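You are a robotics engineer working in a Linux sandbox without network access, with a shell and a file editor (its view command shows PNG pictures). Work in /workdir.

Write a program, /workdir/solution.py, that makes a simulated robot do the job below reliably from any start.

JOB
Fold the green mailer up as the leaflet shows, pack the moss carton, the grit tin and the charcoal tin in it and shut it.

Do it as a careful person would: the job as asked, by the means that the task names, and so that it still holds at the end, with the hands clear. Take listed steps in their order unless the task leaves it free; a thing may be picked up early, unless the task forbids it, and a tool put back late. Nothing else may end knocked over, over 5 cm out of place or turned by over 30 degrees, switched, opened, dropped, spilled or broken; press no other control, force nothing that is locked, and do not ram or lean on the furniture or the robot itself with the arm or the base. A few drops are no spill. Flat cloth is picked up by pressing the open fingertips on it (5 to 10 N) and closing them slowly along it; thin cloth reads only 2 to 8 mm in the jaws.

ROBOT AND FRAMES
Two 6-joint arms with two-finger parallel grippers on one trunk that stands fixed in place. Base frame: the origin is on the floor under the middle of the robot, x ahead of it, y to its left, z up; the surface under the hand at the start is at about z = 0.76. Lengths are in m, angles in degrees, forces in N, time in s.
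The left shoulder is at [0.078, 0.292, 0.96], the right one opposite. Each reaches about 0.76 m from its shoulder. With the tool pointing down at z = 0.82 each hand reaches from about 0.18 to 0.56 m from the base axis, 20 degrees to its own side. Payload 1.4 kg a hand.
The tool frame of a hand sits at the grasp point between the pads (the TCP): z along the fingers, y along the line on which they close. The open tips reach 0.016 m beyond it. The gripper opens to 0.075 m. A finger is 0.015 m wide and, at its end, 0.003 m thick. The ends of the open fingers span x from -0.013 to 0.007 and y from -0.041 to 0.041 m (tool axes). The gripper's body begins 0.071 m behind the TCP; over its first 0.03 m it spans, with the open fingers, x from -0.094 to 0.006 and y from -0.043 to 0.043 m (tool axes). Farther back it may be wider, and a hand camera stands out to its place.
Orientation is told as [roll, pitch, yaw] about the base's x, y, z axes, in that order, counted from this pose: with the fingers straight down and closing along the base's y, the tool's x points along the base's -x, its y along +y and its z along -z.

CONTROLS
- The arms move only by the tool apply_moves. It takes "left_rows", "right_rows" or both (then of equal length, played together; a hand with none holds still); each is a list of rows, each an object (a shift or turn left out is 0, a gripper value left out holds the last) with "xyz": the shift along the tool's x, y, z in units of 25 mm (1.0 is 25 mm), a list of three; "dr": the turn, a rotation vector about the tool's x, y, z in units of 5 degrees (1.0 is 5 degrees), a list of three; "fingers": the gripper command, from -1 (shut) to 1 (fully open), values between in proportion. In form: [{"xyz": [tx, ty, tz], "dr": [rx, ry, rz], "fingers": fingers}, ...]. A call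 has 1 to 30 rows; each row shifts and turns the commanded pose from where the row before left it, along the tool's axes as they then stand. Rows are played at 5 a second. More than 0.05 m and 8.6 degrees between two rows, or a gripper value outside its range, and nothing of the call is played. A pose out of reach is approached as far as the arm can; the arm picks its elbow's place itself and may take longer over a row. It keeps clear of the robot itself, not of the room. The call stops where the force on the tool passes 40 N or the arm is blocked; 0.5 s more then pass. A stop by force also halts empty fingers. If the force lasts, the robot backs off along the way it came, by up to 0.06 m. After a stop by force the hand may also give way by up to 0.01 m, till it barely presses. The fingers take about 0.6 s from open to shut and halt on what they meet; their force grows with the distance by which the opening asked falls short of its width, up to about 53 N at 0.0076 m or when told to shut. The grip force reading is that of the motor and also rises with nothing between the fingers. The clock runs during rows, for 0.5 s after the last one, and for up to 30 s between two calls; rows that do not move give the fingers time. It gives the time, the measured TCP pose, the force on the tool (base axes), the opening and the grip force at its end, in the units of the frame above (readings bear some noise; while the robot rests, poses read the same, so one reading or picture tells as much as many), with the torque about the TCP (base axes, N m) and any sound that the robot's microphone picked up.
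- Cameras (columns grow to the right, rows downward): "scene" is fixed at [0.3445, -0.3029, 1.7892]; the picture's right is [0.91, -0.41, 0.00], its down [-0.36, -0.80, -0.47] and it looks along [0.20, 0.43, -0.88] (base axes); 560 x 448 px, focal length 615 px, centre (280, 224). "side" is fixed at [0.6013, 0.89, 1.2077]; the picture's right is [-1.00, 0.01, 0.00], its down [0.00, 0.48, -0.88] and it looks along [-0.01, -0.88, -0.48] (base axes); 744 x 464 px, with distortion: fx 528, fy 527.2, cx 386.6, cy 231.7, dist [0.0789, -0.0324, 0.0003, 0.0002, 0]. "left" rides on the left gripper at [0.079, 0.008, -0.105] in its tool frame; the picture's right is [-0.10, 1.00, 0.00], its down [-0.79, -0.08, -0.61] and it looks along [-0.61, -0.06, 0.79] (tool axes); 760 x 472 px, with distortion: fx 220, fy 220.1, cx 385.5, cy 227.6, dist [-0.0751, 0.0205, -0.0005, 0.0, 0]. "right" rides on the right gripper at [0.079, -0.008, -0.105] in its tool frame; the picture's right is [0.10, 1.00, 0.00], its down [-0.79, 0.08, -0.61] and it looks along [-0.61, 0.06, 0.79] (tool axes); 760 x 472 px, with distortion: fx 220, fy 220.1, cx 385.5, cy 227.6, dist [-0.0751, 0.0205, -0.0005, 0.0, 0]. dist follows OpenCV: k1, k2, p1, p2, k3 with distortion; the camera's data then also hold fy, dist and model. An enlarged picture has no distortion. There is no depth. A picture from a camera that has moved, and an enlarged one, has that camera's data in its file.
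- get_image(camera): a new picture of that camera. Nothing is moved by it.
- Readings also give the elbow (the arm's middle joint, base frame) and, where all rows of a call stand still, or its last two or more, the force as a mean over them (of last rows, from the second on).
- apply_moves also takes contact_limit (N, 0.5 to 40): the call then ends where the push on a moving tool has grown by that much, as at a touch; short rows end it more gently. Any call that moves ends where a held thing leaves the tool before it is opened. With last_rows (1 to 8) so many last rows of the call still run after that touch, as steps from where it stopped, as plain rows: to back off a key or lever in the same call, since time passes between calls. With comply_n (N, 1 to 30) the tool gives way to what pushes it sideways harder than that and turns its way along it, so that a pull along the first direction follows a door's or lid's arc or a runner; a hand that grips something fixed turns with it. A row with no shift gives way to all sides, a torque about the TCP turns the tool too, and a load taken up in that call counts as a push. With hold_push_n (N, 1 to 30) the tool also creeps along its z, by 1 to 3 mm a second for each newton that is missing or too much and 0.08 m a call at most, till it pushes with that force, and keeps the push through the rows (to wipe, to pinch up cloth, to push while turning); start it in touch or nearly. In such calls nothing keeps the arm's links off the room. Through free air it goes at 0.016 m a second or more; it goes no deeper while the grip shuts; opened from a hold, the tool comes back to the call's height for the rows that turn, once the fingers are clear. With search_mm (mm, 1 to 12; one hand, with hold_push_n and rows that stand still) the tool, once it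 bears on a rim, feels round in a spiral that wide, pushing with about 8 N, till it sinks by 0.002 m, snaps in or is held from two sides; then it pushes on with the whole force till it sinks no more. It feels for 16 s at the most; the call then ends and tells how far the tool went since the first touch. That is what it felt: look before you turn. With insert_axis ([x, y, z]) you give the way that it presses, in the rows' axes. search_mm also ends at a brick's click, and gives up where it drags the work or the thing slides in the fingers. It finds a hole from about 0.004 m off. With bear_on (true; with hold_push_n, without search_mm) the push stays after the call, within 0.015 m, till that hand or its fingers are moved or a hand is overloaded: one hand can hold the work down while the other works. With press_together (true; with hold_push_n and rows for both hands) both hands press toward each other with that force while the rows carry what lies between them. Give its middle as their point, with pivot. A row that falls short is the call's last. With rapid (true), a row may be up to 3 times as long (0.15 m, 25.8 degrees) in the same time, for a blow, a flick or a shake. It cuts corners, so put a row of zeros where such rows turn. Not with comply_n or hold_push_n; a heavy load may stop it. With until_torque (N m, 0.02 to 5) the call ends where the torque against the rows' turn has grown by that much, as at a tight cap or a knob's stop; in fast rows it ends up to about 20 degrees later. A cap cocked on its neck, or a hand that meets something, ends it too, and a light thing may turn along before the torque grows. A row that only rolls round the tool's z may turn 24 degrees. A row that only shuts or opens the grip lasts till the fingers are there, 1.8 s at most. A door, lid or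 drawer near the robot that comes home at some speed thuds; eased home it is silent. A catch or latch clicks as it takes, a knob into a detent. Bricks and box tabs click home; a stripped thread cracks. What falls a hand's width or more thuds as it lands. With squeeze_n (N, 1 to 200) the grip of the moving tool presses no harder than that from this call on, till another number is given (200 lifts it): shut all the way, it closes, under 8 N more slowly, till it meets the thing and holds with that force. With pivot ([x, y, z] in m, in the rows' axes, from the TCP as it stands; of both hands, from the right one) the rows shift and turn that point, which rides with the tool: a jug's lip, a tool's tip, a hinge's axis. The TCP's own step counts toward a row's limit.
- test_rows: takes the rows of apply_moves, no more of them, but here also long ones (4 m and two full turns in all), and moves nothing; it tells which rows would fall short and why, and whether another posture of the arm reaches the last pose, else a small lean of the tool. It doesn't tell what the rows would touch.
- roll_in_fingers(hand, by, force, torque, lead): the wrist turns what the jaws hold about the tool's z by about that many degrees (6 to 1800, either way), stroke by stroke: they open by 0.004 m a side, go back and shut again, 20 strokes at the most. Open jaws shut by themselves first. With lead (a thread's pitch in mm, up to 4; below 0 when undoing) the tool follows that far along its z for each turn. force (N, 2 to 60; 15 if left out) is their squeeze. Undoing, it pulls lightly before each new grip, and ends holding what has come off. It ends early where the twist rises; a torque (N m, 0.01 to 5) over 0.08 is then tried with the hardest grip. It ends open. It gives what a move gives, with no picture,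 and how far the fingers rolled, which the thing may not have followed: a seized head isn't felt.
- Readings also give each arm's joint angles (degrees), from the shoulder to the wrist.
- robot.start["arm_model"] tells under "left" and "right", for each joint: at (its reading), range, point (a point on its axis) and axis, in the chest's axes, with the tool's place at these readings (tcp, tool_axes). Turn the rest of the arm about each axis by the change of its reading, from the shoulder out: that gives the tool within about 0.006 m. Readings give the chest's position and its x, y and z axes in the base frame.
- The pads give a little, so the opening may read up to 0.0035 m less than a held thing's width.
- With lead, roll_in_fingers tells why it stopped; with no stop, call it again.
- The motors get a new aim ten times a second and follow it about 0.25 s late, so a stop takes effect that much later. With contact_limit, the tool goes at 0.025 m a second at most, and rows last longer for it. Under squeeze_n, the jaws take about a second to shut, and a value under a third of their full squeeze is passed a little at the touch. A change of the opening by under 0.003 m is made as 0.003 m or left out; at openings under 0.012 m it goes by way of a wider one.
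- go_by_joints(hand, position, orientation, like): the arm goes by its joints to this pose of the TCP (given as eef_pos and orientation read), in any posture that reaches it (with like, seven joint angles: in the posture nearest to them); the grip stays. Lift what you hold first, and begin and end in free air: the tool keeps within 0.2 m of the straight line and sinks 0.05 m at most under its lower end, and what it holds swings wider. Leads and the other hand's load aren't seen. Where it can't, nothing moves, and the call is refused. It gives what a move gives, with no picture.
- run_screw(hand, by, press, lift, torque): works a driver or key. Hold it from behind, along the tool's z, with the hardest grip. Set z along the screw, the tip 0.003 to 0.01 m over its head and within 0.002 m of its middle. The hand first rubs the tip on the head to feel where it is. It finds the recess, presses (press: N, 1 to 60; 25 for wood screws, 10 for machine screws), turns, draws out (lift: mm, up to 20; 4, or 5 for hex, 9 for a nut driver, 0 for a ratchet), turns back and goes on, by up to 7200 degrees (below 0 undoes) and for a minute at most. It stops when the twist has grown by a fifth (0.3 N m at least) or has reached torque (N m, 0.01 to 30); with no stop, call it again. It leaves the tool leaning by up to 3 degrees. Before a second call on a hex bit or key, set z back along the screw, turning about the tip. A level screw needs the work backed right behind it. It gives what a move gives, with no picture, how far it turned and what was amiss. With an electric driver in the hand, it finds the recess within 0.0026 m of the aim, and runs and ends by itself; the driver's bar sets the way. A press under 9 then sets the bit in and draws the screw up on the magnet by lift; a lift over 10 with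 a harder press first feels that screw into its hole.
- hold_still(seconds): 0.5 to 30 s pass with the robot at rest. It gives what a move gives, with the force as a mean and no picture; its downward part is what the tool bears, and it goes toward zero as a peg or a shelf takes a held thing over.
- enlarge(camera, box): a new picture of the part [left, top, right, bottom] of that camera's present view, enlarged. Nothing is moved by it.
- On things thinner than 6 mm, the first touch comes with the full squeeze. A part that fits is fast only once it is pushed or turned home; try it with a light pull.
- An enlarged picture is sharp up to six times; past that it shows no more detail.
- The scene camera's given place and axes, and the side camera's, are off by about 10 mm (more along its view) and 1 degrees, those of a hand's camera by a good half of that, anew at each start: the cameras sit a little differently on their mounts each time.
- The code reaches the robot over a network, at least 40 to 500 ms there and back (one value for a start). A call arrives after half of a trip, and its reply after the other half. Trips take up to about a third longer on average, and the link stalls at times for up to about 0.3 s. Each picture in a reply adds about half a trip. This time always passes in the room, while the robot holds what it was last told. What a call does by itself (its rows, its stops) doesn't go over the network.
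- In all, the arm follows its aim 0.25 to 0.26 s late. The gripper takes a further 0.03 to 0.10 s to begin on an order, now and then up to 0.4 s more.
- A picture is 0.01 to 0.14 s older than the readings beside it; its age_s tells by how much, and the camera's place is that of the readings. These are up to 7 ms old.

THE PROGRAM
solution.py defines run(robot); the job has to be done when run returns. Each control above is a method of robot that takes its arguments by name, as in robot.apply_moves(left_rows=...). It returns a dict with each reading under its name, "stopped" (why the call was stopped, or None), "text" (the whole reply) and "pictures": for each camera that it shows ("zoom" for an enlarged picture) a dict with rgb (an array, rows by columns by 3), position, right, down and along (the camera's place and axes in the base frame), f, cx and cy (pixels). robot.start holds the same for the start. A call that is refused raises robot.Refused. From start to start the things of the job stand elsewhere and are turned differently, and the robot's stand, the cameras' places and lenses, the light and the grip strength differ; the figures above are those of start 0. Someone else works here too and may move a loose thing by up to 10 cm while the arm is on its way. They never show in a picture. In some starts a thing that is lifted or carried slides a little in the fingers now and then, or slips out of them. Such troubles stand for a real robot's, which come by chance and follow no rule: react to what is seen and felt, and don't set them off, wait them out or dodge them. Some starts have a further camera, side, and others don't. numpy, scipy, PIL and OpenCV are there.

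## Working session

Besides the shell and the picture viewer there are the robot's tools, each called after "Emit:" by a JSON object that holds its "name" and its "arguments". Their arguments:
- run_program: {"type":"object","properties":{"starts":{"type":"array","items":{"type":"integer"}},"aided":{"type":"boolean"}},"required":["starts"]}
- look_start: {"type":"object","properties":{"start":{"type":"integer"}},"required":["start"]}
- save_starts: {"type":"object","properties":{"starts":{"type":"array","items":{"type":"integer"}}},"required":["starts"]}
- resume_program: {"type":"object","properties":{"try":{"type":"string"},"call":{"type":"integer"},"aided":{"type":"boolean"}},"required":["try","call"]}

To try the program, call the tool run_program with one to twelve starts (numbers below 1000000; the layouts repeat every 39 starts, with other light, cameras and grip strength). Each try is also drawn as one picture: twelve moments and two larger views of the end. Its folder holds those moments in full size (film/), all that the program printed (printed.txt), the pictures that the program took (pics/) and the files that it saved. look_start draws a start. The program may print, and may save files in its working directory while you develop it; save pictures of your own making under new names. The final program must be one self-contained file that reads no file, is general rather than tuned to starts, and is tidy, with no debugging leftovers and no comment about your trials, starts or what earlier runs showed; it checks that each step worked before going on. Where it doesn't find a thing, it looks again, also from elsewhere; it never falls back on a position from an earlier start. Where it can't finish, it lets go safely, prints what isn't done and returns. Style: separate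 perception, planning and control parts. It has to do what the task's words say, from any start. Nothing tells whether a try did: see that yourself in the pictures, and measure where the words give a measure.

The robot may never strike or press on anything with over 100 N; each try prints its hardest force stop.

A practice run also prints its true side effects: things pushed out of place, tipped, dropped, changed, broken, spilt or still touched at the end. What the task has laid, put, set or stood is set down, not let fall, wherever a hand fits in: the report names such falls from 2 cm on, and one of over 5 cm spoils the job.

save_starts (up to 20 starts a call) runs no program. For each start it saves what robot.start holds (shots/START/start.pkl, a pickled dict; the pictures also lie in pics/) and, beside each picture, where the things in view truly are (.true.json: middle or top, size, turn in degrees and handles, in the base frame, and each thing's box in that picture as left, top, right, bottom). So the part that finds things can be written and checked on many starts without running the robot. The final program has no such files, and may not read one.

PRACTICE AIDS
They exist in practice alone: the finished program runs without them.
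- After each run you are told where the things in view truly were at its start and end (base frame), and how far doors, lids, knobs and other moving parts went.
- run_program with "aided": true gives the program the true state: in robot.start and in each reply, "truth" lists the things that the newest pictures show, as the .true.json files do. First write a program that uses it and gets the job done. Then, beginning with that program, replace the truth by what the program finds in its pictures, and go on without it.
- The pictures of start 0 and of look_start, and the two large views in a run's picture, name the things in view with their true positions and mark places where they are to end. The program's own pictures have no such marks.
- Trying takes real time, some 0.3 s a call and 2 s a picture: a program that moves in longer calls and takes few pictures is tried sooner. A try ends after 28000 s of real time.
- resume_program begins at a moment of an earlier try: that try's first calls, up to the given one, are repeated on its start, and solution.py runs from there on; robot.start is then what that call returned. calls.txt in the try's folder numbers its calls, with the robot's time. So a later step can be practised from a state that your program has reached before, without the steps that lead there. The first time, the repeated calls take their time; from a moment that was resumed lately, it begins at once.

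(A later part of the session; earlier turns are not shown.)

```bash
cd /workdir; cat src/e_job.py
```

```text
# ======================================================================================
# The job
# ======================================================================================

Step = collections.namedtuple('Step', 'goal measure wanted needed action')


class Job(Worker):
    """The leaflet's steps, each with the measure that tells whether it has been done."""

    TRIES = 6

    def __init__(self, robot):
        super().__init__(robot)
        self.surveyed = self.goods_known = False
        self.station, self.variant, self.furthest = None, 0, 0

    def steps(self):
        do = functools.partial

        def fold(goal, name, wanted, needed, action):
            return Step(goal, lambda: self.mailer.angles[name], wanted, needed, action)

        def side(hand):
            return [fold(f'raise the {hand} side wall', f'{hand} outer', 25, 15, do(self.raise_side, hand)),
                    Step(f'lock the {hand} inner wall', lambda: hand in self.latched, 1, 1, do(self.roll_over, hand))]

        return [
            Step('find the mailer and the goods', lambda: self.surveyed, 1, 1, self.take_stock),
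            fold('raise the front wall', 'front', 55, 40, self.raise_front),
            Step('set the mailer where both hands reach it', self.at_station, 1, 1, self.set_out),
            fold('lift the lid', 'back', 15, 10, self.lift_back),
            fold('raise the back wall', 'back', 55, 40, self.swing_back),
            fold('stand the front wall upright', 'front', 81, 62, self.overbend),
            *(fold(f'turn the {name} in', name, 64, 45, do(self.turn_ear, name))
              for name in (f'{hand} {end} ear' for hand in SIDE for end in ('front', 'back'))),
            *side('right'), *side('left'),
            Step('find the goods', lambda: self.goods_known, 1, 1, self.check_goods),
            *(Step(f'pack the {name}', do(self.stowed, name), 2, 1, do(self.pack, name)) for name in GOODS),
            fold('bend the tuck flap', 'tuck', 40, 25, self.bend_tuck),
            *(fold(f'bend the {hand} wing', f'{hand} wing', 79, 68, do(self.curl_wing, hand)) for hand in ('right', 'left')),
            fold('shut the lid', 'lid', 87, 84, self.shut)]

    def work(self):
        """Always do the first step that is not done; one that is nearly done is tried twice at most."""
        steps, tries = self.steps(), collections.Counter()
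        while True:
            due = [index for index, step in enumerate(steps) if step.measure() < (
                step.wanted if index >= self.furthest and tries[index] < 2 else step.needed)]
            if not due:
                return
            index, self.furthest = due[0], max(self.furthest, due[0])
            if tries[index] >= self.TRIES:
                raise Trouble(f'could not {steps[index].goal}')
            tries[index] += self.attempt(steps[index])

    def attempt(self, step):
        """Do a step, and tidy up if it goes wrong. Returns for how much of a try that counts."""
        try:
            step.action()
            return 1
        except Trouble as trouble:
            print(f'While trying to {step.goal}: {trouble}.')
            if isinstance(trouble, NoWay) and self.station is not None:
                self.station, self.variant = None, self.variant + 1
            self.goods_known &= len(self.room.contents) == len(GOODS) and 'pack' not in step.goal
            with contextlib.suppress(Trouble):
                self.recover() if self.surveyed else self.withdraw()
            return 0.4 if isinstance(trouble, Moved) else 1

    def undone(self):
        return [step.goal for step in self.steps() if step.measure() < step.needed]

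    # The blank

    def take_stock(self):
        if not self.hands.cameras:
            self.survey()
        self.look()
        self.find_goods()
        self.surveyed = True

    def lay_out(self):
        """Slide the blank to where a finger gets at its front edge."""
        shift = self.room.prying_place(self.mailer)
        goal = self.mailer.pose[:3, 3] + shift
        for _ in range(4):
            if norm(shift) < 0.009:
                break
            self.perform(first_of(lambda hand: self.options(hand, [drag_ways(self.mailer, shift)], ANY_POSTURE), SIDE)[0])
            shift = goal - self.mailer.pose[:3, 3]
        self.release()

    def floor_holds(self, hand, later, spots, force):
        variants = [press_ways(self.mailer, (u, SIDE[hand] * v), force, later) for u, v in spots]
        return self.options(hand, variants, ANY_POSTURE, alone=True)

    def edge_options(self, hand, build, pitches, alone=False):
        return self.finger_options(hand, lambda finger: [build(self.mailer, SIDE[hand] * v, finger) for v in (28, 50)],
                                   pitches, around(0, 20, 5), alone)

    def lever(self, hands):
        """Bend the flat front wall up so far that a finger gets under it."""
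        stroke = first_of(lambda hand: self.edge_options(hand, lever_ways, either(2.5)), hands)[0]
        self.approach(stroke)
        self.hands.follow(stroke.part(0, 4))
        self.hands.grip(stroke.hand, 0, 6, squeeze_n=12)
        self.hands.follow(stroke.part(4, 9), rest=4)
        self.hands.follow(stroke.part(9), squeeze_n=200)
        self.mailer = stroke.ways[-1].mailer
        self.look('front')

    def wedge_team(self, force, hand):
        works = self.edge_options(hand, wedge_ways, around(22, 3, 3), alone=True)
        spots = itertools.product((12, 24), (0, 20, 45))
        return self.planner.team(self.floor_holds(OTHER[hand], [self.mailer.folded({'front': 135})], spots, force), works)

    def raise_front(self):
        self.release()
        if self.mailer.angles['front'] < 15:
            self.lay_out()
        hands = ['left', 'right'][::1 if yaw_of(self.mailer.pose) < 25 else -1]
        for _ in range(2):
            if self.mailer.angles['front'] < 5:
                self.lever(hands)
        self.release()
        hold, work = first_of(lambda choice: self.wedge_team(*choice), itertools.product((22, 17, 13), hands))
        self.press_on('floor', hold)
        self.look()
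        self.perform(work.moved(self.mailer.pose @ inverse(work.ways[0].mailer.pose)), 'front')

    def wall_grips(self, hand, angles=(), moves=(), spots=(30, 55), slant=25):
        """Strokes that grip the front wall, turn it to angles, and make moves with the mailer."""
        variants = [front_grip_ways(self.mailer, SIDE[hand] * v, angles) for v in spots]
        return self.options(hand, [ways + [carried(ways[-1], move) for move in moves] for ways in variants],
                            postures(self.mailer.pose, either(0), around(-SIDE[hand] * slant, 30, 5), either(-90, 90)))

    def at_station(self):
        return self.station is not None and (self.hold is not None or self.mailer.distance(self.station) < 0.06)

    def set_out(self):
        """Take the mailer by its front wall and slide it to a good place."""
        self.release()
        station = self.room.work_place(self.mailer, 0 if self.latched else 12, self.variant)
        for _ in range(2):
            if self.mailer.distance(station) > 0.015:
                moves = slide(self.mailer.pose, station)
                self.grip('carry', first_of(lambda hand: self.wall_grips(hand, moves=moves), ('right', 'left'))[0], len(moves))
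                self.let_go()
                self.look()
        self.station = station

    # Back wall, front wall and ears

    def lid_postures(self):
        return postures(self.mailer.pose, around(15, 30), around(-54, 12, 4), around(0, 30))

    def lift_back(self):
        """Tip the blank so that the left hand gets astride the lid, then lift the lid against a held floor."""
        self.release()
        flat, roll = self.mailer, rolled(self.mailer, 'left', 11, 130)
        slip = [lid_way(flat, 0, out=out).but(mailer=flat.moved(roll @ flat.pose)) for out in (42, -4)]
        works = self.options('left', [slip + lift_ways(flat)], self.lid_postures(), alone=True)
        spots = ((20, 20), (20, 45), (-10, 20), (20, 65), (-10, 65), (-25, 65))
        press, work = self.planner.team(self.floor_holds('right', [flat.folded({'back': 84})], spots, 15), works)
        self.grip('front', self.planner.team(self.wall_grips('right', moves=[roll]), [work.part(0, 2)])[0])
        self.approach(work)
        self.tilt(roll)
        self.hands.follow(work.part(0, 2))
        self.tilt()
        self.let_go()
        self.mailer = flat
        self.go('right', press.poses[0], 0)
        self.hands.follow(press.part(1, 4))
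        self.hold = Hold('floor', press, press.ways[3])
        self.look()
        self.worked.update(['back', 'lid'])
        self.hands.run(work.along(*lift_ways(flat.moved(self.mailer.pose))))
        self.mailer = self.mailer.folded({'back': 30})
        self.let_go()
        self.look('back')

    def side_holds(self):
        """Strokes that press the right side wall on the table, clear of the front and back walls as they swing."""
        later = [self.mailer.folded({name: angle}) for name, angle in (
            ('back', 100), ('back', 135), ('front', 110), ('front', 140), ('front', 165))]
        variants = [press_ways(self.mailer, (u, -v), 16, later) for u in (-15, 5) for v in (150, 180)]
        return self.options('right', variants, postures(
            self.mailer.pose, around(10, 30, 15), around(30, 20), around(0, 90, 30)), alone=True)

    def hold_side(self):
        if not self.holds('side', 'right'):
            if self.hold is not None:
                self.release()
            self.press_on('side', self.side_holds()[0])
            self.look()

    def swing_back(self):
        self.hold_side()
        work = first_of(lambda peak: self.options('left', [swing_ways(self.mailer, peak)], self.lid_postures()), (134, 128, 122))[0]
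        self.perform(work, 'back')

    def overbend(self):
        self.hold_side()
        variants = [fold_ways(self.mailer, 'front', (-110, v), 162, sag=0.012, dwell=12) for v in (25, -25)]
        self.perform(self.options('left', variants, ANY_POSTURE)[0], 'front', 'left front ear', 'right front ear')

    def hold_upright(self, hand):
        """Grip the front wall, hold it upright and press the mailer on the table by it."""
        if not self.holds('upright', hand):
            self.release()
            moves = [rolled(self.mailer, 'right', 13, 110)] if hand == 'left' else []
            self.grip('upright', self.wall_grips(hand, (90,), moves, (45, 30), 32)[0], 1)
            self.bear_down()
            self.look()

    def turn_ear(self, name):
        hand = name.split()[0]
        self.hold_upright(OTHER[hand])
        choices = postures(self.mailer.pose, around(15, 18, 6), around(-SIDE[hand] * 32, 18, 6), around(SIDE[hand] * 65, 48, 12))
        self.perform(self.options(hand, [ear_ways(self.mailer, name)], choices)[0], name, *['back'] * ('back' in name))

    # Side walls

    def hold_right_wall(self):
        """Grip the finished right wall, and slide the mailer by it to where the left hand has room."""
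        if not self.holds('wall', 'right'):
            self.release()
            station = self.room.work_place(self.mailer, 0, self.variant)
            moves = slide(self.mailer.pose, station)
            moves.append(moves[-1] @ rolled(self.mailer, 'left', 13, 95))
            variants = [side_grip_ways(self.mailer, 'right', u) for u in (0, -10, 10, 20)]
            grips = self.options('right', [ways + [carried(ways[-1], move) for move in moves] for ways in variants],
                                 postures(self.mailer.pose, around(45, 15, 5), either(0), either(0)))
            self.grip('wall', grips[0], len(moves) - 1)
            self.station = station
            self.look()

    def raise_side(self, hand):
        """Tip the mailer so that a hand gets under its side, and swing the outer wall up."""
        if hand == 'right':
            self.hold_upright('left')
            self.turn_front(87)
        else:
            self.hold_right_wall()
        roll = rolled(self.mailer, hand, 13, 110 if hand == 'right' else 95)
        lifted = self.mailer.moved(roll @ self.mailer.pose)
        work = self.options(hand, [heave_ways(self.mailer, lifted, hand, u) for u in (0, -10, 10)], postures(
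            self.mailer.pose, around(10, 30), around(-SIDE[hand] * 50, 10, 5), around(0, 30, 15)))[0]
        self.approach(work)
        self.tilt(roll)
        self.hands.follow(work.part(0, 2))
        self.tilt()
        self.bear_down()
        self.worked.update(side_parts(hand))
        self.hands.follow(work.part(2))
        self.mailer = self.mailer.folded({f'{hand} outer': 40})
        if hand == 'right':
            self.turn_front(90)
            self.bear_down()
        self.look(f'{hand} outer')

    def hold_back_ear(self):
        """Stand the back wall upright by its left ear, so that the right inner wall passes the ears."""
        choices = postures(self.mailer.pose, around(40, 15, 5), either(0), either(0))
        self.grip('ear', self.options('left', [ear_grip_ways(self.mailer, 'left')], choices)[0], 2)
        self.bear_down(8)

    def roll_over(self, hand):
        if hand == 'right':
            self.hold_upright('left')
        else:
            self.hold_right_wall()
            self.bear_down()
        ears = {f'{hand} {end} ear': 90 for end in ('front', 'back')}
        work = self.options(hand, [roll_over_ways(self.mailer.folded(ears), hand)],
                            postures(self.mailer.pose, either(44), either(0), either(0)))[0]
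        self.approach(work)
        self.hands.follow(work.part(0, 8))
        self.mailer = self.mailer.folded(ears | {f'{hand} outer': 88, f'{hand} top': 65, f'{hand} inner': 35})
        if hand == 'right':
            self.let_go()
            self.look()
            self.hold_back_ear()
        self.look()
        work = work.along(*roll_over_ways(self.mailer, hand))
        self.hands.follow(work.part(8, -1))
        clicks = self.latch(work.part(-1))
        self.hands.follow(work.along(above(work.ways[-1], 0.07, opening=0.03, speed=0.08)))
        if clicks:
            self.latched.add(hand)
            self.mailer = self.mailer.folded(dict.fromkeys(side_parts(hand), 90) | {'front': 89, 'back': 90})
            self.release()
        else:
            raise Trouble('the tabs have not clicked into their slots')

    def latch(self, pinch):
        """Pinch a rolled wall and press on it with the palm till both tabs click. Returns the clicks heard."""
        hands, hand, way, before = self.hands, pinch.hand, pinch.ways[0], self.hands.clicks
        hands.follow(pinch, rest=4)
        if hands.width(hand) > 0.0115:
            deep = above(way, -0.007, swing=turn(self.mailer.along(Y), 14))
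            hands.follow(pinch.along(way.but(opening=0.04), deep.but(opening=0.04), deep), rest=4)
        low = way.but(place=carry(pinch.poses[0], PALM) + 0.001 * Z, point=PALM, opening=0.0125, speed=0.06)
        hands.grip(hand, low.opening, 2)
        hands.follow(pinch.along(low.but(speed=GENTLE)), rest=0)
        for force in (18, 23, 12, 20, 15, 23):
            hands.follow(pinch.along(low.but(push=-force * Z)))
            if hands.clicks < before + 2:
                hands.grip(hand, 0.006, 4)
                hands.grip(hand, low.opening, 2)
            hands.follow(pinch.along(low.but(push=-25 * Z)))
            if hands.clicks >= before + 2:
                break
            hands.follow(pinch.along(low.but(speed=0.08)))
        hands.follow(pinch.along(low.but(speed=0.12, opening=0.016), way.but(opening=0.03)))
        return hands.clicks - before

    # Packing

    def check_goods(self):
        self.release()
        self.find_goods()
        self.goods_known = True

    def stowed(self, name):
        """2 if a good is in its berth, 1 if it is elsewhere in the mailer, else 0."""
        return 1 + in_berth(name, self.room.contents[name]) if name in self.room.contents else 0

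    def grasps(self, hand, variants):
        """The best stroke for each tilt of the tool against a good."""
        other = self.hands.balls(OTHER[hand])
        strokes = ranked([stroke for ways in variants for stroke in self.planner.strokes(hand, ways, GRASPS, other)])
        return {stroke.rotation.tobytes(): stroke for stroke in strokes[::-1]}

    def picks(self, hand, name, pose, build=pick_ways):
        return self.grasps(hand, [build(self.mailer, name, pose @ frame(turn(Z, spin)))
                                  for spin in range(0, 360, 20 if name in ROUND else 180)])

    def plan_packing(self, hand, name):
        """Strokes that pick a good up and stow it, or else set it down where it can be picked up so."""
        headings = -SIDE[hand] * np.arange(25, 56, 5) if name in ROUND else [0]
        stows = self.grasps(hand, [stow_ways(self.mailer, name, heading) for heading in headings])
        picks = first_of(lambda roll: self.picks(hand, name, self.room.poses(self.mailer)[name],
                                                 functools.partial(pick_ways, roll=roll)), (0, 7, -7, 14, -14))
        with contextlib.suppress(NoWay):
            return *matching(picks, stows), True
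        for spot in itertools.islice(self.room.free_spots(name, self.mailer), 40):
            with contextlib.suppress(NoWay):
                matching(self.picks(hand, name, spot), stows)
                return *matching(picks, self.picks(hand, name, spot, set_down_ways)), False
        raise NoWay(f'the {name} is out of reach')

    def pack(self, name):
        self.release()
        pick, put, stowing = first_of(lambda hand: self.plan_packing(hand, name), ('right', 'left'))
        pick = self.pick_up(name, pick)
        try:
            self.hands.follow(pick.part(2).but(opening=0))
            self.put_down(name, put, stowing)
        except Trouble:
            if self.hands.laden and self.hands.width(pick.hand) > 0.03:
                self.put_down(name, pick.along(*put_ways(*[pick.ways[1].but(opening=GOODS[name][1])] * 2, 0.05)), False)
            raise
        finally:
            self.hands.laden = False
        self.check_goods()

    def pick_up(self, name, pick):
        """Look at a good from just above it and grip it. Returns the stroke as it was corrected."""
        hand, planned = pick.hand, self.room.poses(self.mailer)[name]
        self.go(hand, pick.poses[0], pick.ways[0].opening, rest=2)
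        pose, sureness = locate_good([self.hands.view(hand)], name, planned, self.room, self.mailer)
        shift = (pose - planned)[:3, 3]
        if sureness < 0.15 or norm(shift) > 0.016 or abs(wrap(yaw_of(pose) - yaw_of(planned), 180)) > 15:
            raise Moved(f'the {name} has been moved')
        pick = pick.moved(frame(place=shift))
        self.hands.follow(pick.part(0, 2))
        self.hands.grip(hand, 0, 7, squeeze_n=20)
        if abs(self.hands.width(hand) - GOODS[name][1]) > 0.008:
            raise Trouble(f'the fingers have missed the {name}')
        self.hands.laden = True
        self.room.note(name, None, self.mailer)
        return pick

    def put_down(self, name, put, stowing):
        hand = put.hand
        for _ in range(3):
            self.go(hand, put.poses[0], 0, load=0.03)
            planned = self.mailer.pose
            if stowing:
                self.look()
                put = put.moved(self.mailer.pose @ inverse(planned))
            if self.mailer.distance(planned) < 0.009:
                break
        if self.hands.width(hand) < 0.03:
            raise Trouble(f'the {name} has slipped out of the fingers')
        self.hands.follow(put.part(0, 3).but(opening=0))
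        self.hands.follow(put.part(3, 5).but(opening=0))
        self.hands.laden = False
        self.hands.grip(hand, put.ways[5].opening, 3, squeeze_n=200)
        self.room.note(name, frame(put.ways[4].swing, put.ways[4].place - GRASP_HEIGHT), self.mailer)
        self.hands.follow(put.part(6))

    # Closing

    def hold_rim(self, hand):
        """Grip the finished front wall and press the mailer on the table by it."""
        if not self.holds('rim', hand):
            self.release()
            self.grip('rim', self.wall_grips(hand, spots=(20, 10, 30), slant=35)[0])
            self.bear_down()
            self.look()

    def bend_tuck(self):
        self.hold_rim('left')
        variants = [twist_ways(self.mailer, v, give, peak) for give, peak in ((18, 110), (22, 108), (22, 102)) for v in (-40, -10)]
        work = self.options('right', variants, postures(self.mailer.pose, either(0), around(30, 30, 5), either(-90, 90)))[0]
        self.approach(work)
        self.hands.follow(work.part(0, 2))
        self.hands.grip('right', 0)
        if self.hands.width('right') < 0.0008:
            raise Trouble('the fingers have missed the tuck flap')
        self.worked.update(['tuck', 'lid'])
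        self.hands.follow(work.part(2, 9), rest=6)
        self.hands.follow(work.part(9, 11))
        self.hands.grip('right', work.ways[-1].opening, 3)
        self.hands.follow(work.part(12))
        self.mailer = work.ways[-1].mailer
        self.look('lid', 'tuck')

    def curl_wing(self, hand):
        self.hold_rim(OTHER[hand])
        work = self.finger_options(hand, lambda finger: [curl_ways(self.mailer, hand, finger, 160)],
                                   around(0, 10), around(-SIDE[hand] * 68, 16, 4))[0]
        self.approach(work)
        self.worked.add(f'{hand} wing')
        self.hands.follow(work.part(0, 6))
        self.hands.follow(work.part(6, 10), rest=8)
        self.hands.follow(work.part(10))
        self.mailer = work.ways[-1].mailer
        self.look(f'{hand} wing')

    def shut(self):
        self.release()
        work = first_of(lambda hand: self.finger_options(
            hand, lambda finger: [shut_ways(self.mailer, finger, SIDE[hand] * v) for v in (10, 35)],
            either(0), around(-SIDE[hand] * 20, 20, 5)), ('right', 'left'))[0]
        self.approach(work)
        for index in range(len(work.ways)):
            self.hands.follow(work.part(index, index + 1), rest=1 if index < len(work.ways) - 3 else 3)
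        self.mailer = work.ways[-1].mailer
        self.withdraw()
        self.look('lid', 'tuck')


def run(robot):
    job = Job(robot)
    try:
        job.work()
    except Trouble as trouble:
        print(f'Giving up: {trouble}. Not done: {"; ".join(job.undone())}.')
    with contextlib.suppress(Trouble):
        job.release()
```

```bash
cd /workdir; cat src/d_work.py
```

```text
PARK = {'left': frame(Arm.DOWN, [0.30, 0.37, 1.02]), 'right': frame(Arm.DOWN, [0.30, -0.35, 1.02])}
LOOKOUTS = [(0.30, 0.35, 1.02), (0.40, 0.17, 1.02), (0.36, 0.47, 1.02), (0.30, 0.08, 1.04)]  # x, y to its own side, z
CREASE_RANGES = {'front': (0, 110), 'back': (0, 100), 'lid': (-10, 92), 'tuck': (0, 110)} | {
    f'{hand} {part}': span for hand in SIDE for part, span in (
        ('front ear', (-50, 100)), ('back ear', (-20, 100)), ('outer', (0, 90)), ('top', (0, 100)),
        ('inner', (0, 100)), ('wing', (0, 110)))}

Hold = collections.namedtuple('Hold', 'kind stroke way')


class Worker:
    """Keeps track of how things stand, and takes the hands to their work and away from it."""

    def __init__(self, robot):
        self.hands = Hands(robot)
        self.arms = self.hands.arms
        start = {name: View(picture) for name, picture in robot.start['pictures'].items()}
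        self.seats = {hand: inverse(self.hands.read_pose(hand)) @ start[hand].pose for hand in SIDE}
        self.scene, self.views = start['scene'], []
        self.planner = Planner(self.arms, Room(*find_table(self.scene)))
        self.mailer = Mailer(on_table(5, 0, 0))
        self.hold = None
        self.worked, self.latched = set(), set()

    @property
    def room(self):
        return self.planner.room

    # Looking

    def survey(self):
        """Find the blank, and measure the arms and cameras against it."""
        for hand in SIDE:
            self.park(hand)
        blank = self.find_blank()
        sightings, mounts = [], {}
        for hand in SIDE:
            views = []
            for pose in self.planner.survey_poses(hand, blank, self.seats[hand], self.hands.balls(OTHER[hand])):
                self.go(hand, pose, WIDE, rest=2)
                views.append(self.hands.view(hand))
                camera, information, fit = camera_from_blank(views[-1], blank, [0.02] * 3 + [3] * 3)
                if fit > 0.5:
                    sightings.append((hand, self.hands.read_pose(hand), camera, information))
            mounts[hand] = mount_from_fingers(views[:3], self.seats[hand])
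            self.park(hand)
            before, self.scene = self.scene, self.hands.view('scene')
            if blank_shift(before, self.scene, blank) > 0.003:
                raise Moved('the blank has been moved')
            if sum(sighting[0] == hand for sighting in sightings) < 4:
                raise Trouble(f'the {hand} camera does not see the blank')
        self.mailer = calibrate(self.arms, sightings, mounts, self.seats, blank)
        self.scene.pose = self.hands.cameras['scene'] = camera_from_blank(
            self.scene, self.mailer, [0.015] * 3 + [1.5] * 3, (14, 8, 5, 3, 2))[0]
        self.planner.room = Room(*find_table(self.scene))

    def find_blank(self):
        for _ in self.lookouts(SIDE):
            self.scene = self.hands.view('scene')
            blank, share = find_blank([self.scene])
            if share > 0.5:
                return blank
        raise Trouble('the flat mailer is not to be seen')

    def lookouts(self, hands):
        """Take hands to one place after another, from which they see and at which they hide other things."""
        for index, place in enumerate(LOOKOUTS):
            for hand in hands:
                if index == 0:
                    self.park(hand)
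                elif index < 3 or hand == 'right':
                    self.go(hand, frame(Arm.DOWN, np.multiply(place, [1, SIDE[hand], 1])), rest=2)
            yield

    def close_up(self, place, half=110):
        """An enlarged picture from the scene camera."""
        reach, size = np.array([half, 0.8 * half]), np.array(self.scene.rgb.shape[1::-1])
        middle = np.clip(self.scene.pixels(place), reach, size - reach).round()
        return self.hands.view('scene', np.r_[middle - reach, middle + reach].astype(int).tolist())

    def spreads(self):
        """By how much each crease that is still free may be off its expected angle."""
        fixed = [name for hand in self.latched for name in side_parts(hand)]
        spreads = {name: 4 if name in ('back', 'lid') else 6 if name in self.worked else 2.5
                   for name in self.mailer.angles if name not in fixed}
        return spreads | ({'front': 2, 'back': 2} if self.latched else {})

    def look(self, *changed):
        """Fit the mailer's state to new pictures; the named creases may be at any angle."""
        self.worked.update(changed)
        spreads = self.spreads()

        def sight(expected, names):
            return sight_mailer(self.views, expected, spreads, {
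                name: span for name, span in CREASE_RANGES.items() if name in names and spreads.get(name, 0) > 2})

        self.views = [self.close_up(self.mailer.at(40, 0, 60)), *map(self.hands.view, SIDE)]
        sighting = sight(self.mailer, changed)
        if sighting.agreement < 0.55:
            moved = self.mailer if self.hold else relocated(self.hands.view('scene'), self.mailer, 2, 60)
            self.views[0] = self.close_up(moved.at(40, 0, 60))
            sighting = max(sighting, sight(moved, self.worked), key=lambda result: result.agreement)
        if sighting.agreement < 0.35:
            raise Trouble('the mailer is not seen as it should be')
        self.mailer = sighting.mailer

    def find_goods(self):
        """Find the goods and their tray; goods that are known to be in the mailer may stay unseen."""
        room, views, found = self.room, [], {}
        for _ in self.lookouts(['right']):
            views += [self.hands.view('scene'), self.hands.view('right'), *self.views[:2]]
            for name, rough in find_goods(views, room, self.mailer).items():
                pose, sureness = locate_good(views, name, rough, room, self.mailer)
                if sureness > 0.3:
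                    found[name] = pose
            unseen = [name for name in GOODS if name not in found and name not in room.contents]
            tray = find_tray(found)
            if not unseen and (tray is not None or room.tray is not None):
                break
        for name, pose in found.items():
            room.note(name, pose, self.mailer)
        room.tray = room.tray if tray is None else tray
        if unseen:
            raise Trouble(f'the {unseen[0]} is not to be seen')

    # Choosing

    def options(self, hand, variants, choices, alone=False):
        """The strokes for variants of waypoints, best first; unless alone, clear of the other arm as it stands."""
        other = None if alone else self.hands.balls(OTHER[hand])
        strokes = [stroke for rank, ways in enumerate(variants)
                   for stroke in self.planner.strokes(hand, ways, (choices[0], choices[1] + 0.5 * rank), other)]
        return ranked(strokes)

    def finger_options(self, hand, build, pitches, rolls, alone=False):
        """The strokes that one finger leads, with the fingers one behind the other and either in front."""
        other = None if alone else self.hands.balls(OTHER[hand])
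        return ranked([stroke for finger in (-1, 1) for ways in build(finger) for stroke in self.planner.strokes(
            hand, ways, postures(self.mailer.pose, pitches, rolls, either(90 * finger)), other)])

    # Moving

    def go(self, hand, pose, opening=None, rest=1, load=0.):
        """Take a hand to a pose through free air."""
        opening = self.hands.opening[hand] if opening is None else opening
        start, goal = self.hands.joints(hand), self.arms[hand].joints_at(pose)
        other = self.hands.balls(OTHER[hand])
        if not sphere_gaps(*self.arms[hand].balls(goal, opening), *other) > Planner.APART / 2:
            raise NoWay(f'the {hand} hand cannot get there')
        for width in (opening, self.hands.opening[hand]):
            path = self.planner.path(hand, start, goal, width, self.mailer, other, load)
            if path is not None:
                return self.hands.travel(hand, path, width, rest)
        raise NoWay(f'the {hand} hand finds no free way')

    def parked(self, hand):
        return norm(self.hands.tip(hand) - carry(PARK[hand], TIP)) < 0.03

    def park(self, hand):
        if not self.parked(hand):
            self.go(hand, PARK[hand], rest=2)

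    def approach(self, stroke):
        """Go to the start of a stroke, and make sure that a loose mailer is still where it was."""
        self.go(stroke.hand, stroke.poses[0], stroke.ways[0].opening)
        if self.hold is None:
            planned = self.mailer
            self.look()
            if self.mailer.distance(planned.pose) > 0.009:
                raise Moved('the mailer has been moved')
            self.mailer = planned

    def perform(self, stroke, *changed):
        self.approach(stroke)
        self.worked.update(changed)
        self.hands.run(stroke)
        self.mailer = stroke.ways[-1].mailer
        self.look(*changed)

    # Holding

    def holds(self, kind, hand):
        return self.hold is not None and (self.hold.kind, self.hold.stroke.hand) == (kind, hand)

    def press_on(self, kind, stroke):
        self.approach(stroke)
        self.hands.follow(stroke.part(1, 4))
        self.hold = Hold(kind, stroke, stroke.ways[3])

    def grip(self, kind, stroke, moves=0):
        """Take hold of a wall, and make the stroke's first moves with it."""
        self.approach(stroke)
        self.hands.follow(stroke.part(0, 2))
        self.hands.grip(stroke.hand, 0)
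        if not 0.0008 < self.hands.width(stroke.hand) < 0.0135:
            raise Trouble(f'the {stroke.hand} hand has not got hold of the wall')
        self.hands.follow(stroke.part(2, 3 + moves))
        self.hold = Hold(kind, stroke, stroke.ways[2 + moves])
        self.mailer = self.hold.way.mailer

    def tilt(self, move=np.eye(4)):
        """Move the gripped mailer away from where it stands, or back there."""
        self.hands.follow(self.hold.stroke.along(carried(self.hold.way, move).but(speed=0.04)))

    def bear_down(self, force=12):
        self.hands.follow(self.hold.stroke.along(self.hold.way.but(push=-force * Z, speed=0.04)))

    def turn_front(self, angle):
        """Turn the front wall in the hand that grips it."""
        way = self.hold.way
        move = hinge(way.mailer.at(-56.5, 0, 1.5), way.mailer.along(Y), angle - way.mailer.angles['front'])
        self.hold = self.hold._replace(way=carried(way, move).but(mailer=way.mailer.folded({'front': angle})))
        self.mailer = self.mailer.folded({'front': angle})
        self.tilt()

    def let_go(self):
        """Take the load off, open the fingers, and leave the way the hand came."""
        _, stroke, way = self.hold
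        first, second = stroke.ways[:2]
        loose = Way(way.place, way.mailer, first.opening, facing=way.facing, swing=way.swing)
        if self.hands.push[stroke.hand].any():
            self.hands.follow(stroke.along(loose.but(opening=way.opening, speed=0.05)), rest=1)
        if loose.opening != way.opening:
            self.hands.grip(stroke.hand, loose.opening, 3)
        self.hold = None
        back = way.swing @ first.swing.T @ (first.place - second.place)
        self.hands.follow(stroke.along(loose.but(place=way.place + back, facing=0 * Z)), rest=0)

    def release(self):
        """Take both hands away from the mailer, the one that holds it last, and look at it."""
        if self.hold is not None:
            self.park(OTHER[self.hold.stroke.hand])
            self.let_go()
        if not all(map(self.parked, SIDE)):
            self.withdraw()
            self.look()

    def withdraw(self):
        """Park both hands; a hand that finds no way first draws back a little."""
        for attempt, hand in itertools.product(range(5), SIDE):
            try:
                self.park(hand)
            except Trouble:
                if attempt:
                    pose = self.hands.pose(hand)
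                    self.hands.ease(hand, frame(place=0.04 * unit(Z - pose[:3, 2])) @ pose)

    def recover(self):
        """After a mishap: let go of everything, take both hands away, and see how things stand."""
        self.hold = None
        for hand in SIDE:
            self.hands.slacken(hand)
        with contextlib.suppress(Trouble):
            self.look(*self.worked)
        self.withdraw()
        for _ in self.lookouts(SIDE):
            with contextlib.suppress(Trouble):
                self.look(*self.worked)
                return self.withdraw()
        raise Trouble('the mailer is not to be seen')
```

```bash
cd /workdir; cat dev.py; cat src/d_ctl.py
```

```text
# ---- dev hooks ----
import pickle,io,base64,zlib,traceback,time
np.set_printoptions(suppress=True,linewidth=220,precision=1)
_log=open('log.txt','a')
def log(*a): print(*a,file=_log,flush=True)
SHORT={'front wall':'front','back wall':'back','lid':'lid','tuck flap':'tuck'}
for _h in SIDE:
    for _a,_b in (('front ear',)*2,('back ear',)*2,('outer wall','outer'),('wall top','top'),('inner wall','inner'),('lid wing','wing')): SHORT[f'{_h} {_a}']=f'{_h} {_b}'
def ab(n): return ''.join(w[0] for w in n.split()) if ' ' in n else n[:2].upper()
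def show(A): return ' '.join(('%s=%.1f' if n in('lid','back') and A.get('lid',0)>70 else '%s=%.0f')%(ab(n),a) for n,a in A.items() if abs(a)>=1.5)
class Spy:
    def __init__(s,r,n=0): s.r=r; s.n=n; s.start=r.start; s.Refused=r.Refused; s.truth={}; s.t=0; s.pic=None; s.note(r.start)
    def note(s,x):
        for t in x.get('truth',[]): s.truth[t['name']]=t
        s.t=x.get('time_s',s.t)
        if x.get('pictures'): s.pic=list(x['pictures'].values())[0]
    def __getattr__(s,name):
        def f(**k):
            x=getattr(s.r,name)(**k); s.n+=1; s.note(x)
            if name in('apply_moves','hold_still'):
                for k2 in x:
                    if k2 not in('text','pictures','truth','stopped','time_s') and not k2.startswith(('left','right','chest','stopped')): log('   KEY',s.n,k2,x[k2])
                for l in x['text'].split('\n'):
                    if not l.startswith(('left_','right_','time_s','chest','left joints','right joints')): log('   TXT',s.n,l[:200])
            return x
        return f
class Pk(pickle.Pickler):
    def persistent_id(s,o):
        if isinstance(o,Spy): return '@robot'
        if isinstance(o,type) and globals().get(o.__name__) is o: return o.__name__
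class Un(pickle.Unpickler):
    def persistent_load(s,p): return s.robot if p=='@robot' else globals()[p]
_send=Hands.send
def send(s,**k):
    r=_send(s,**k)
    if r: log('   STOP',s.robot.n,r[:150],*[(h[0],np.round(s.reading[h+'_wrist_force']).tolist(),s.push[h].round().tolist()) for h in SIDE])
    return r
Hands.send=send
_follow=Hands.follow
def follow(s,*st,**k):
    try: _follow(s,*st,**k)
    finally:
        for x in st:
            w=x.ways[-1]; B=inverse((w.mailer or JOB.mailer).pose); fn=[f.name for f in traceback.extract_stack()][-3:-1]
            tr=''
            if PEEK and fn[-1] in PEEK:
                s.robot.truth={}; JOB.close_up(JOB.mailer.at(20,0,50),80); m,miss,t=JOB.true_mailer()
                tr='| box %s %.0f %s'%((B@m.pose)[:2,3]*1000,yaw_of(B@m.pose),show({n:a for n,a in m.angles.items() if ab(n) not in miss and not any(n in side_parts(h) for h in JOB.latched)}))
            log('   %d %s %s'%(s.robot.n,fn[-1],x.hand[0]),np.round(carry(B,w.place)*1000).astype(int),'err',rotate(B,s.tip(x.hand,w.point)-carry(x.poses[-1],w.point))*1000,'P',rotate(B,s.force(x.hand,w.point)),'op %.1f'%(1000*s.width(x.hand)),tr)
Hands.follow=follow
_sight=sight_mailer
def sight_mailer(views,expected,spreads,ranges):
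    r=_sight(views,expected,spreads,ranges); JOB.last=r.agreement; m,miss,t=JOB.true_mailer()
    pickle.dump(dict(call=JOB.hands.robot.n,views=[(v.tag,v.pose,v.blockers) for v in views],truth=(m.pose,m.angles),expected=(expected.pose,expected.angles),got=(r.mailer.pose,r.mailer.angles),spreads=spreads,ranges=ranges,missing=miss),open('looks.pkl','ab'))
    return r
_view=Hands.view
def view(s,c,box=None):
    v=_view(s,c,box); v.tag=(s.robot.n,c if box is None else 'zoom'); return v
Hands.view=view
_locate=locate_good
def locate_good(views,name,pose,room,mailer):
    p,q=_locate(views,name,pose,room,mailer); t=JOB.hands.robot.truth.get(name); I=inverse(mailer.pose)
    log('    good',name[:4],len(views),'q%.2f'%q,np.round(carry(I,p[:3,3])[:2]*1000),'%.0f'%wrap(yaw_of(I@p),180),*(['err',(p[:2,3]-carry(JOB.gauge,t['centre'])[:2])*1000,'%.0f'%wrap(yaw_of(p)-t['yaw'],180),'z%.0f'%(1000*(t['foot_top_z'][0]-TABLE)),t['tilt']] if t else []))
    return p,q
class DevJob(Job):
    gauge=np.eye(4)
    def true_mailer(s):
        R=s.hands.robot; t=R.truth.get('green mailer')
        pose=s.gauge@on_table(*t['centre'][:2],t['yaw']+90) if t else s.mailer.pose
        A={SHORT[n[13:]]:t['now'] for n,t in R.truth.items() if n[13:] in SHORT and 'now' in t}
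        return Mailer(pose,s.mailer.angles|A),[ab(n) for n in s.mailer.angles if n not in A],t
    def survey(s):
        R=s.hands.robot; Job.survey(s); t=R.truth.get('green mailer')
        if t: s.gauge=s.mailer.pose@inverse(on_table(*t['centre'][:2],t['yaw']+90)); log('  gauge',difference(on_table(*t['centre'][:2],t['yaw']+90),s.mailer.pose)*[1e3,1e3,1e3,1,1,1],'table %.3f %.3f'%(s.room.front,s.room.left))
    def look(s,*a):
        R=s.hands.robot; R.truth={}; e=s.mailer
        try: Job.look(s,*a)
        finally:
            m,miss,t=s.true_mailer(); d=difference(m.pose,s.mailer.pose); A=s.mailer.angles
            E=' '.join('%s=%.0f%s'%(ab(n),A[n],'?' if ab(n) in miss else '(%.0f)'%m.angles[n] if abs(m.angles[n]-A[n])>3 else '') for n in A if (abs(A[n])>3 or abs(m.angles[n])>3) and not(any(n in side_parts(h) for h in s.latched) and abs(m.angles[n]-A[n])<4))
            log('%d %.0fs LOOK ag%.2f'%(R.n,R.t,s.last),np.round(s.mailer.pose[:2,3]*1000).astype(int),'%.0f'%yaw_of(s.mailer.pose),'e%.1f/%.1f'%(norm(d[:2])*1000,d[5]) if t else 'e?','mv%.0f'%(s.mailer.distance(e.pose)*1000),'TILT%s'%t['tilt'] if t and t['tilt'] else '',E)
    def recover(s): log('  RECOVER',s.hands.robot.n); Job.recover(s)
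    def attempt(s,step):
        R=s.hands.robot; s.hands.reading={k:v for k,v in s.hands.reading.items() if k not in('pictures','truth')}
        if R.t>LIMIT or step.goal.startswith(LAST): raise Over
        if CKPT:
            V=s.views; s.views=[]; k=vars(s.scene).copy()
            for n in('excess','greenness','light'): setattr(s.scene,n,None)
            s.scene.rgb=np.zeros(s.scene.rgb.shape,bool)
            with open(f'ck_{R.n}.pkl','wb') as f: Pk(f).dump((s,R.n))
            vars(s.scene).update(k); s.views=V
        log('==',step.goal,R.n,'%.0fs'%R.t,'real %.0f'%(time.time()-T0)); act=step.action
        def action():
            try: act()
            except Trouble as e: log('FAILED',R.n,repr(e)[:160],[f.name for f in traceback.extract_tb(e.__traceback__)][1:]); raise
        return Job.attempt(s,step._replace(action=action))
_Job=Job
def run(robot):
    global JOB,T0,print
    spy=Spy(robot); T0=time.time(); print=lambda *a:None
    if CHECK:
        u=Un(io.BytesIO(zlib.decompress(base64.b64decode(CHECK)))); u.robot=spy; JOB,spy.n=u.load(); JOB.hands.reading=robot.start
    else: JOB=DevJob(spy)
    try: JOB.work(); JOB.release(); log('DONE',spy.n,'%.0fs'%spy.t,'real %.0f'%(time.time()-T0))
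    except Over: log('OVER',spy.n,'%.0fs'%spy.t,'real %.0f'%(time.time()-T0))
    except Exception as e: log('GAVE UP',repr(e) if isinstance(e,Trouble) else traceback.format_exc()[-900:])


# ======================================================================================
# Control
# ======================================================================================

class Bump(Trouble):
    """A move was stopped before its end."""


class Hands:
    """Moves the two hands through true poses with given pushes, and takes the pictures."""

    def __init__(self, robot):
        self.robot, self.reading = robot, robot.start
        self.arms = {hand: Arm(hand) for hand in SIDE}
        self.aim = {hand: self.read_pose(hand) for hand in SIDE}
        self.opening = {hand: self.reading[f'{hand}_opening'] for hand in SIDE}
        self.push = {hand: np.zeros(3) for hand in SIDE}
        self.cameras = {}
        self.clicks = 0
        self.laden = False

    def read_pose(self, hand):
        roll, pitch, yaw = self.reading[f'{hand}_orientation']
        return frame(turn(Z, yaw) @ turn(Y, pitch) @ turn(X, roll) @ Arm.DOWN,
                     self.reading[f'{hand}_eef_pos'])

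    def joints(self, hand):
        return self.arms[hand].true_joints(self.read_pose(hand), -self.push[hand])

    def pose(self, hand):
        return self.arms[hand].true_pose(self.read_pose(hand), -self.push[hand])

    def tip(self, hand, point=TIP):
        return carry(self.pose(hand), point)

    def force(self, hand, point=TIP):
        arm = self.arms[hand]
        return arm.exerted(arm.solve(self.aim[hand]), arm.solve(self.read_pose(hand)), point)

    def width(self, hand):
        return self.reading[f'{hand}_opening']

    def balls(self, hand):
        return self.arms[hand].balls(self.joints(hand), self.width(hand))

    def view(self, camera, box=None):
        """A new picture, with the camera's pose as far as it has been measured."""
        if box is None:
            picture = self.robot.get_image(camera=camera)['pictures'][camera]
        else:
            picture = self.robot.enlarge(camera=camera, box=box)['pictures']['zoom']
        view = View(picture)
        if camera in self.cameras:
            view.pose = self.cameras[camera]
        elif camera in SIDE and self.arms[camera].mount is not None:
            view.pose = self.pose(camera) @ self.arms[camera].mount
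            view.doubt = np.r_[[0.002] * 3, [0.5] * 3]
        view.blockers = tuple(np.concatenate(part) for part in zip(*map(self.balls, SIDE)))
        return view

    def send(self, **arguments):
        """Make one call of rows; returns why it was stopped, if it was."""
        try:
            self.reading = self.robot.apply_moves(**arguments)
        except self.robot.Refused as refusal:
            return f'refused: {refusal}'
        self.clicks += (self.reading.get('heard') or '').count('click')
        return self.reading['stopped'] or ''

    def play(self, steps, rest=2, **options):
        """Play each hand's list of (motors' aim, opening), one row for each, and let them rest."""
        rows = {}
        for hand, aims in steps.items():
            rows[hand] = []
            for aim, opening in aims:
                pose = self.arms[hand].forward(aim)
                step = difference(self.aim[hand], pose)
                rows[hand].append({'xyz': (step[:3] / 0.025).tolist(), 'dr': (step[3:] / 5).tolist(),
                                   'fingers': float(np.clip(2 * opening / WIDE - 1, -1, 1))})
                self.aim[hand], self.opening[hand] = pose, opening
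        count = max(map(len, rows.values())) + rest
        for first in range(0, count, 30):
            reason = self.send(**options, **{f'{hand}_rows': (part + [{}] * count)[first:min(first + 30, count)]
                                             for hand, part in rows.items()})
            if reason or 'approached as far as' in self.reading['text']:
                meant = {hand: [(self.arms[hand].solve(self.aim[hand]), self.opening[hand])] for hand in SIDE}
                for hand in SIDE if reason else rows:
                    self.aim[hand] = self.read_pose(hand)
                if 'left the tool' in reason and not self.laden:
                    row = re.search(r'row (\d+)', reason)
                    done = first + (max(int(row.group(1)), 1) if row else 30)
                    return self.resume(meant | steps, done, rest, **options)
                for hand in SIDE if reason else rows:
                    self.push[hand] = np.zeros(3)
                raise Bump(reason or 'a pose was out of reach')

    def resume(self, steps, done, rest, **options):
        """Go on with steps that were cut short because card slid in the fingers."""
        left = {}
        for hand, aims in steps.items():
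            (aim, opening), *later = aims[min(done, len(aims)) - 1:]
            start = self.arms[hand].solve(self.aim[hand])
            count = int(3 * self.rows_between(hand, start, aim)) + 1
            left[hand] = [(joints, opening) for joints in np.linspace(start, aim, count + 1)[1:]] + later
        self.play(left, rest, **options)

    def rows_between(self, hand, start, end):
        step = difference(*self.arms[hand].forward(np.array([start, end])))
        return max(norm(step[:3]) / 0.036, norm(step[3:]) / 7.5)

    def travel(self, hand, path, opening, rest=1):
        """Follow closely spaced joint angles through free air."""
        arm = self.arms[hand]
        aims = np.vstack([arm.solve(self.aim[hand]), arm.motor_aim(arm.base @ arm.forward(path[1:]))])
        times = np.cumsum([0] + [self.rows_between(hand, a, b) + 1e-6 for a, b in zip(aims, aims[1:])])
        count = int(times[-1] + 3)
        speeds = np.minimum(1, 0.35 * np.minimum(np.arange(count) + 1, count - np.arange(count)))
        ticks = np.cumsum(speeds) / speeds.sum() * times[-1]
        self.push[hand] = np.zeros(3)
        self.play({hand: [(np.array([np.interp(t, times, column) for column in aims.T]), opening)
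                          for t in ticks]}, rest)

    def follow(self, *strokes, rest=2, **options):
        """Run strokes of one hand or of both, waypoint by waypoint and in step."""
        steps = {stroke.hand: [] for stroke in strokes}
        last = {hand: (self.arms[hand].solve(self.aim[hand]), self.opening[hand]) for hand in steps}
        for index in range(len(strokes[0].ways)):
            goals, count = {}, 1
            for stroke in strokes:
                hand, way, arm = stroke.hand, stroke.ways[index], self.arms[stroke.hand]
                aim = arm.motor_aim(stroke.poses[index], way.push, way.point)
                if np.isnan(aim).any():
                    raise NoWay('a pose is out of reach')
                goals[hand], self.push[hand] = (aim, way.opening), way.push
                travel = norm(carry(arm.forward(aim) - arm.forward(last[hand][0]), TIP))
                count = max(count, self.rows_between(hand, last[hand][0], aim), 5 * travel / way.speed - 0.2)
            for hand, goal in goals.items():
                steps[hand] += zip(*(np.linspace(a, b, int(np.ceil(count)) + 1)[1:]
                                     for a, b in zip(last[hand], goal)))
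            last = goals
        self.play(steps, rest, **options)

    def run(self, stroke):
        """Follow a stroke; where it dwells, make up for what the tip falls short, and wait."""
        done = 0
        for index, way in enumerate(stroke.ways):
            if way.dwell:
                self.follow(stroke.part(done, index + 1))
                shift = np.zeros(3)
                for _ in range(3):
                    short = carry(stroke.poses[index], way.point) - self.tip(stroke.hand, way.point)
                    if norm(short) < 0.003 or norm(shift) > 0.018 or norm(self.force(stroke.hand)) > 9:
                        break
                    shift += unit(short) * min(norm(short), 0.012)
                    self.follow(stroke.part(index, index + 1).moved(frame(place=shift)))
                self.reading = self.robot.hold_still(seconds=way.dwell)
                done = index + 1
        if done < len(stroke.ways):
            self.follow(stroke.part(done))

    def grip(self, hand, opening, rest=4, **options):
        self.play({hand: [(self.arms[hand].solve(self.aim[hand]), opening)]}, rest, **options)

    def ease(self, hand, pose):
        """Move slowly to a nearby pose with no push, or as far toward it as things allow."""
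        with contextlib.suppress(Trouble):
            way = Way(carry(pose, TIP), None, self.opening[hand], speed=0.05)
            self.follow(Stroke(hand, [way], pose[:3, :3]), rest=1)

    def slacken(self, hand):
        """Take all load off a hand where it is, and loosen its grip."""
        if self.push[hand].any() or norm(self.force(hand)) > 6:
            self.ease(hand, self.pose(hand))
        width = self.width(hand)
        with contextlib.suppress(Trouble):
            self.grip(hand, min(width + 0.014, WIDE) if width > self.opening[hand] + 0.0008 else width, 2, squeeze_n=200)
```

```bash
cd /workdir; ./mk "lift the lid" 260
```

```text
(no output)
```

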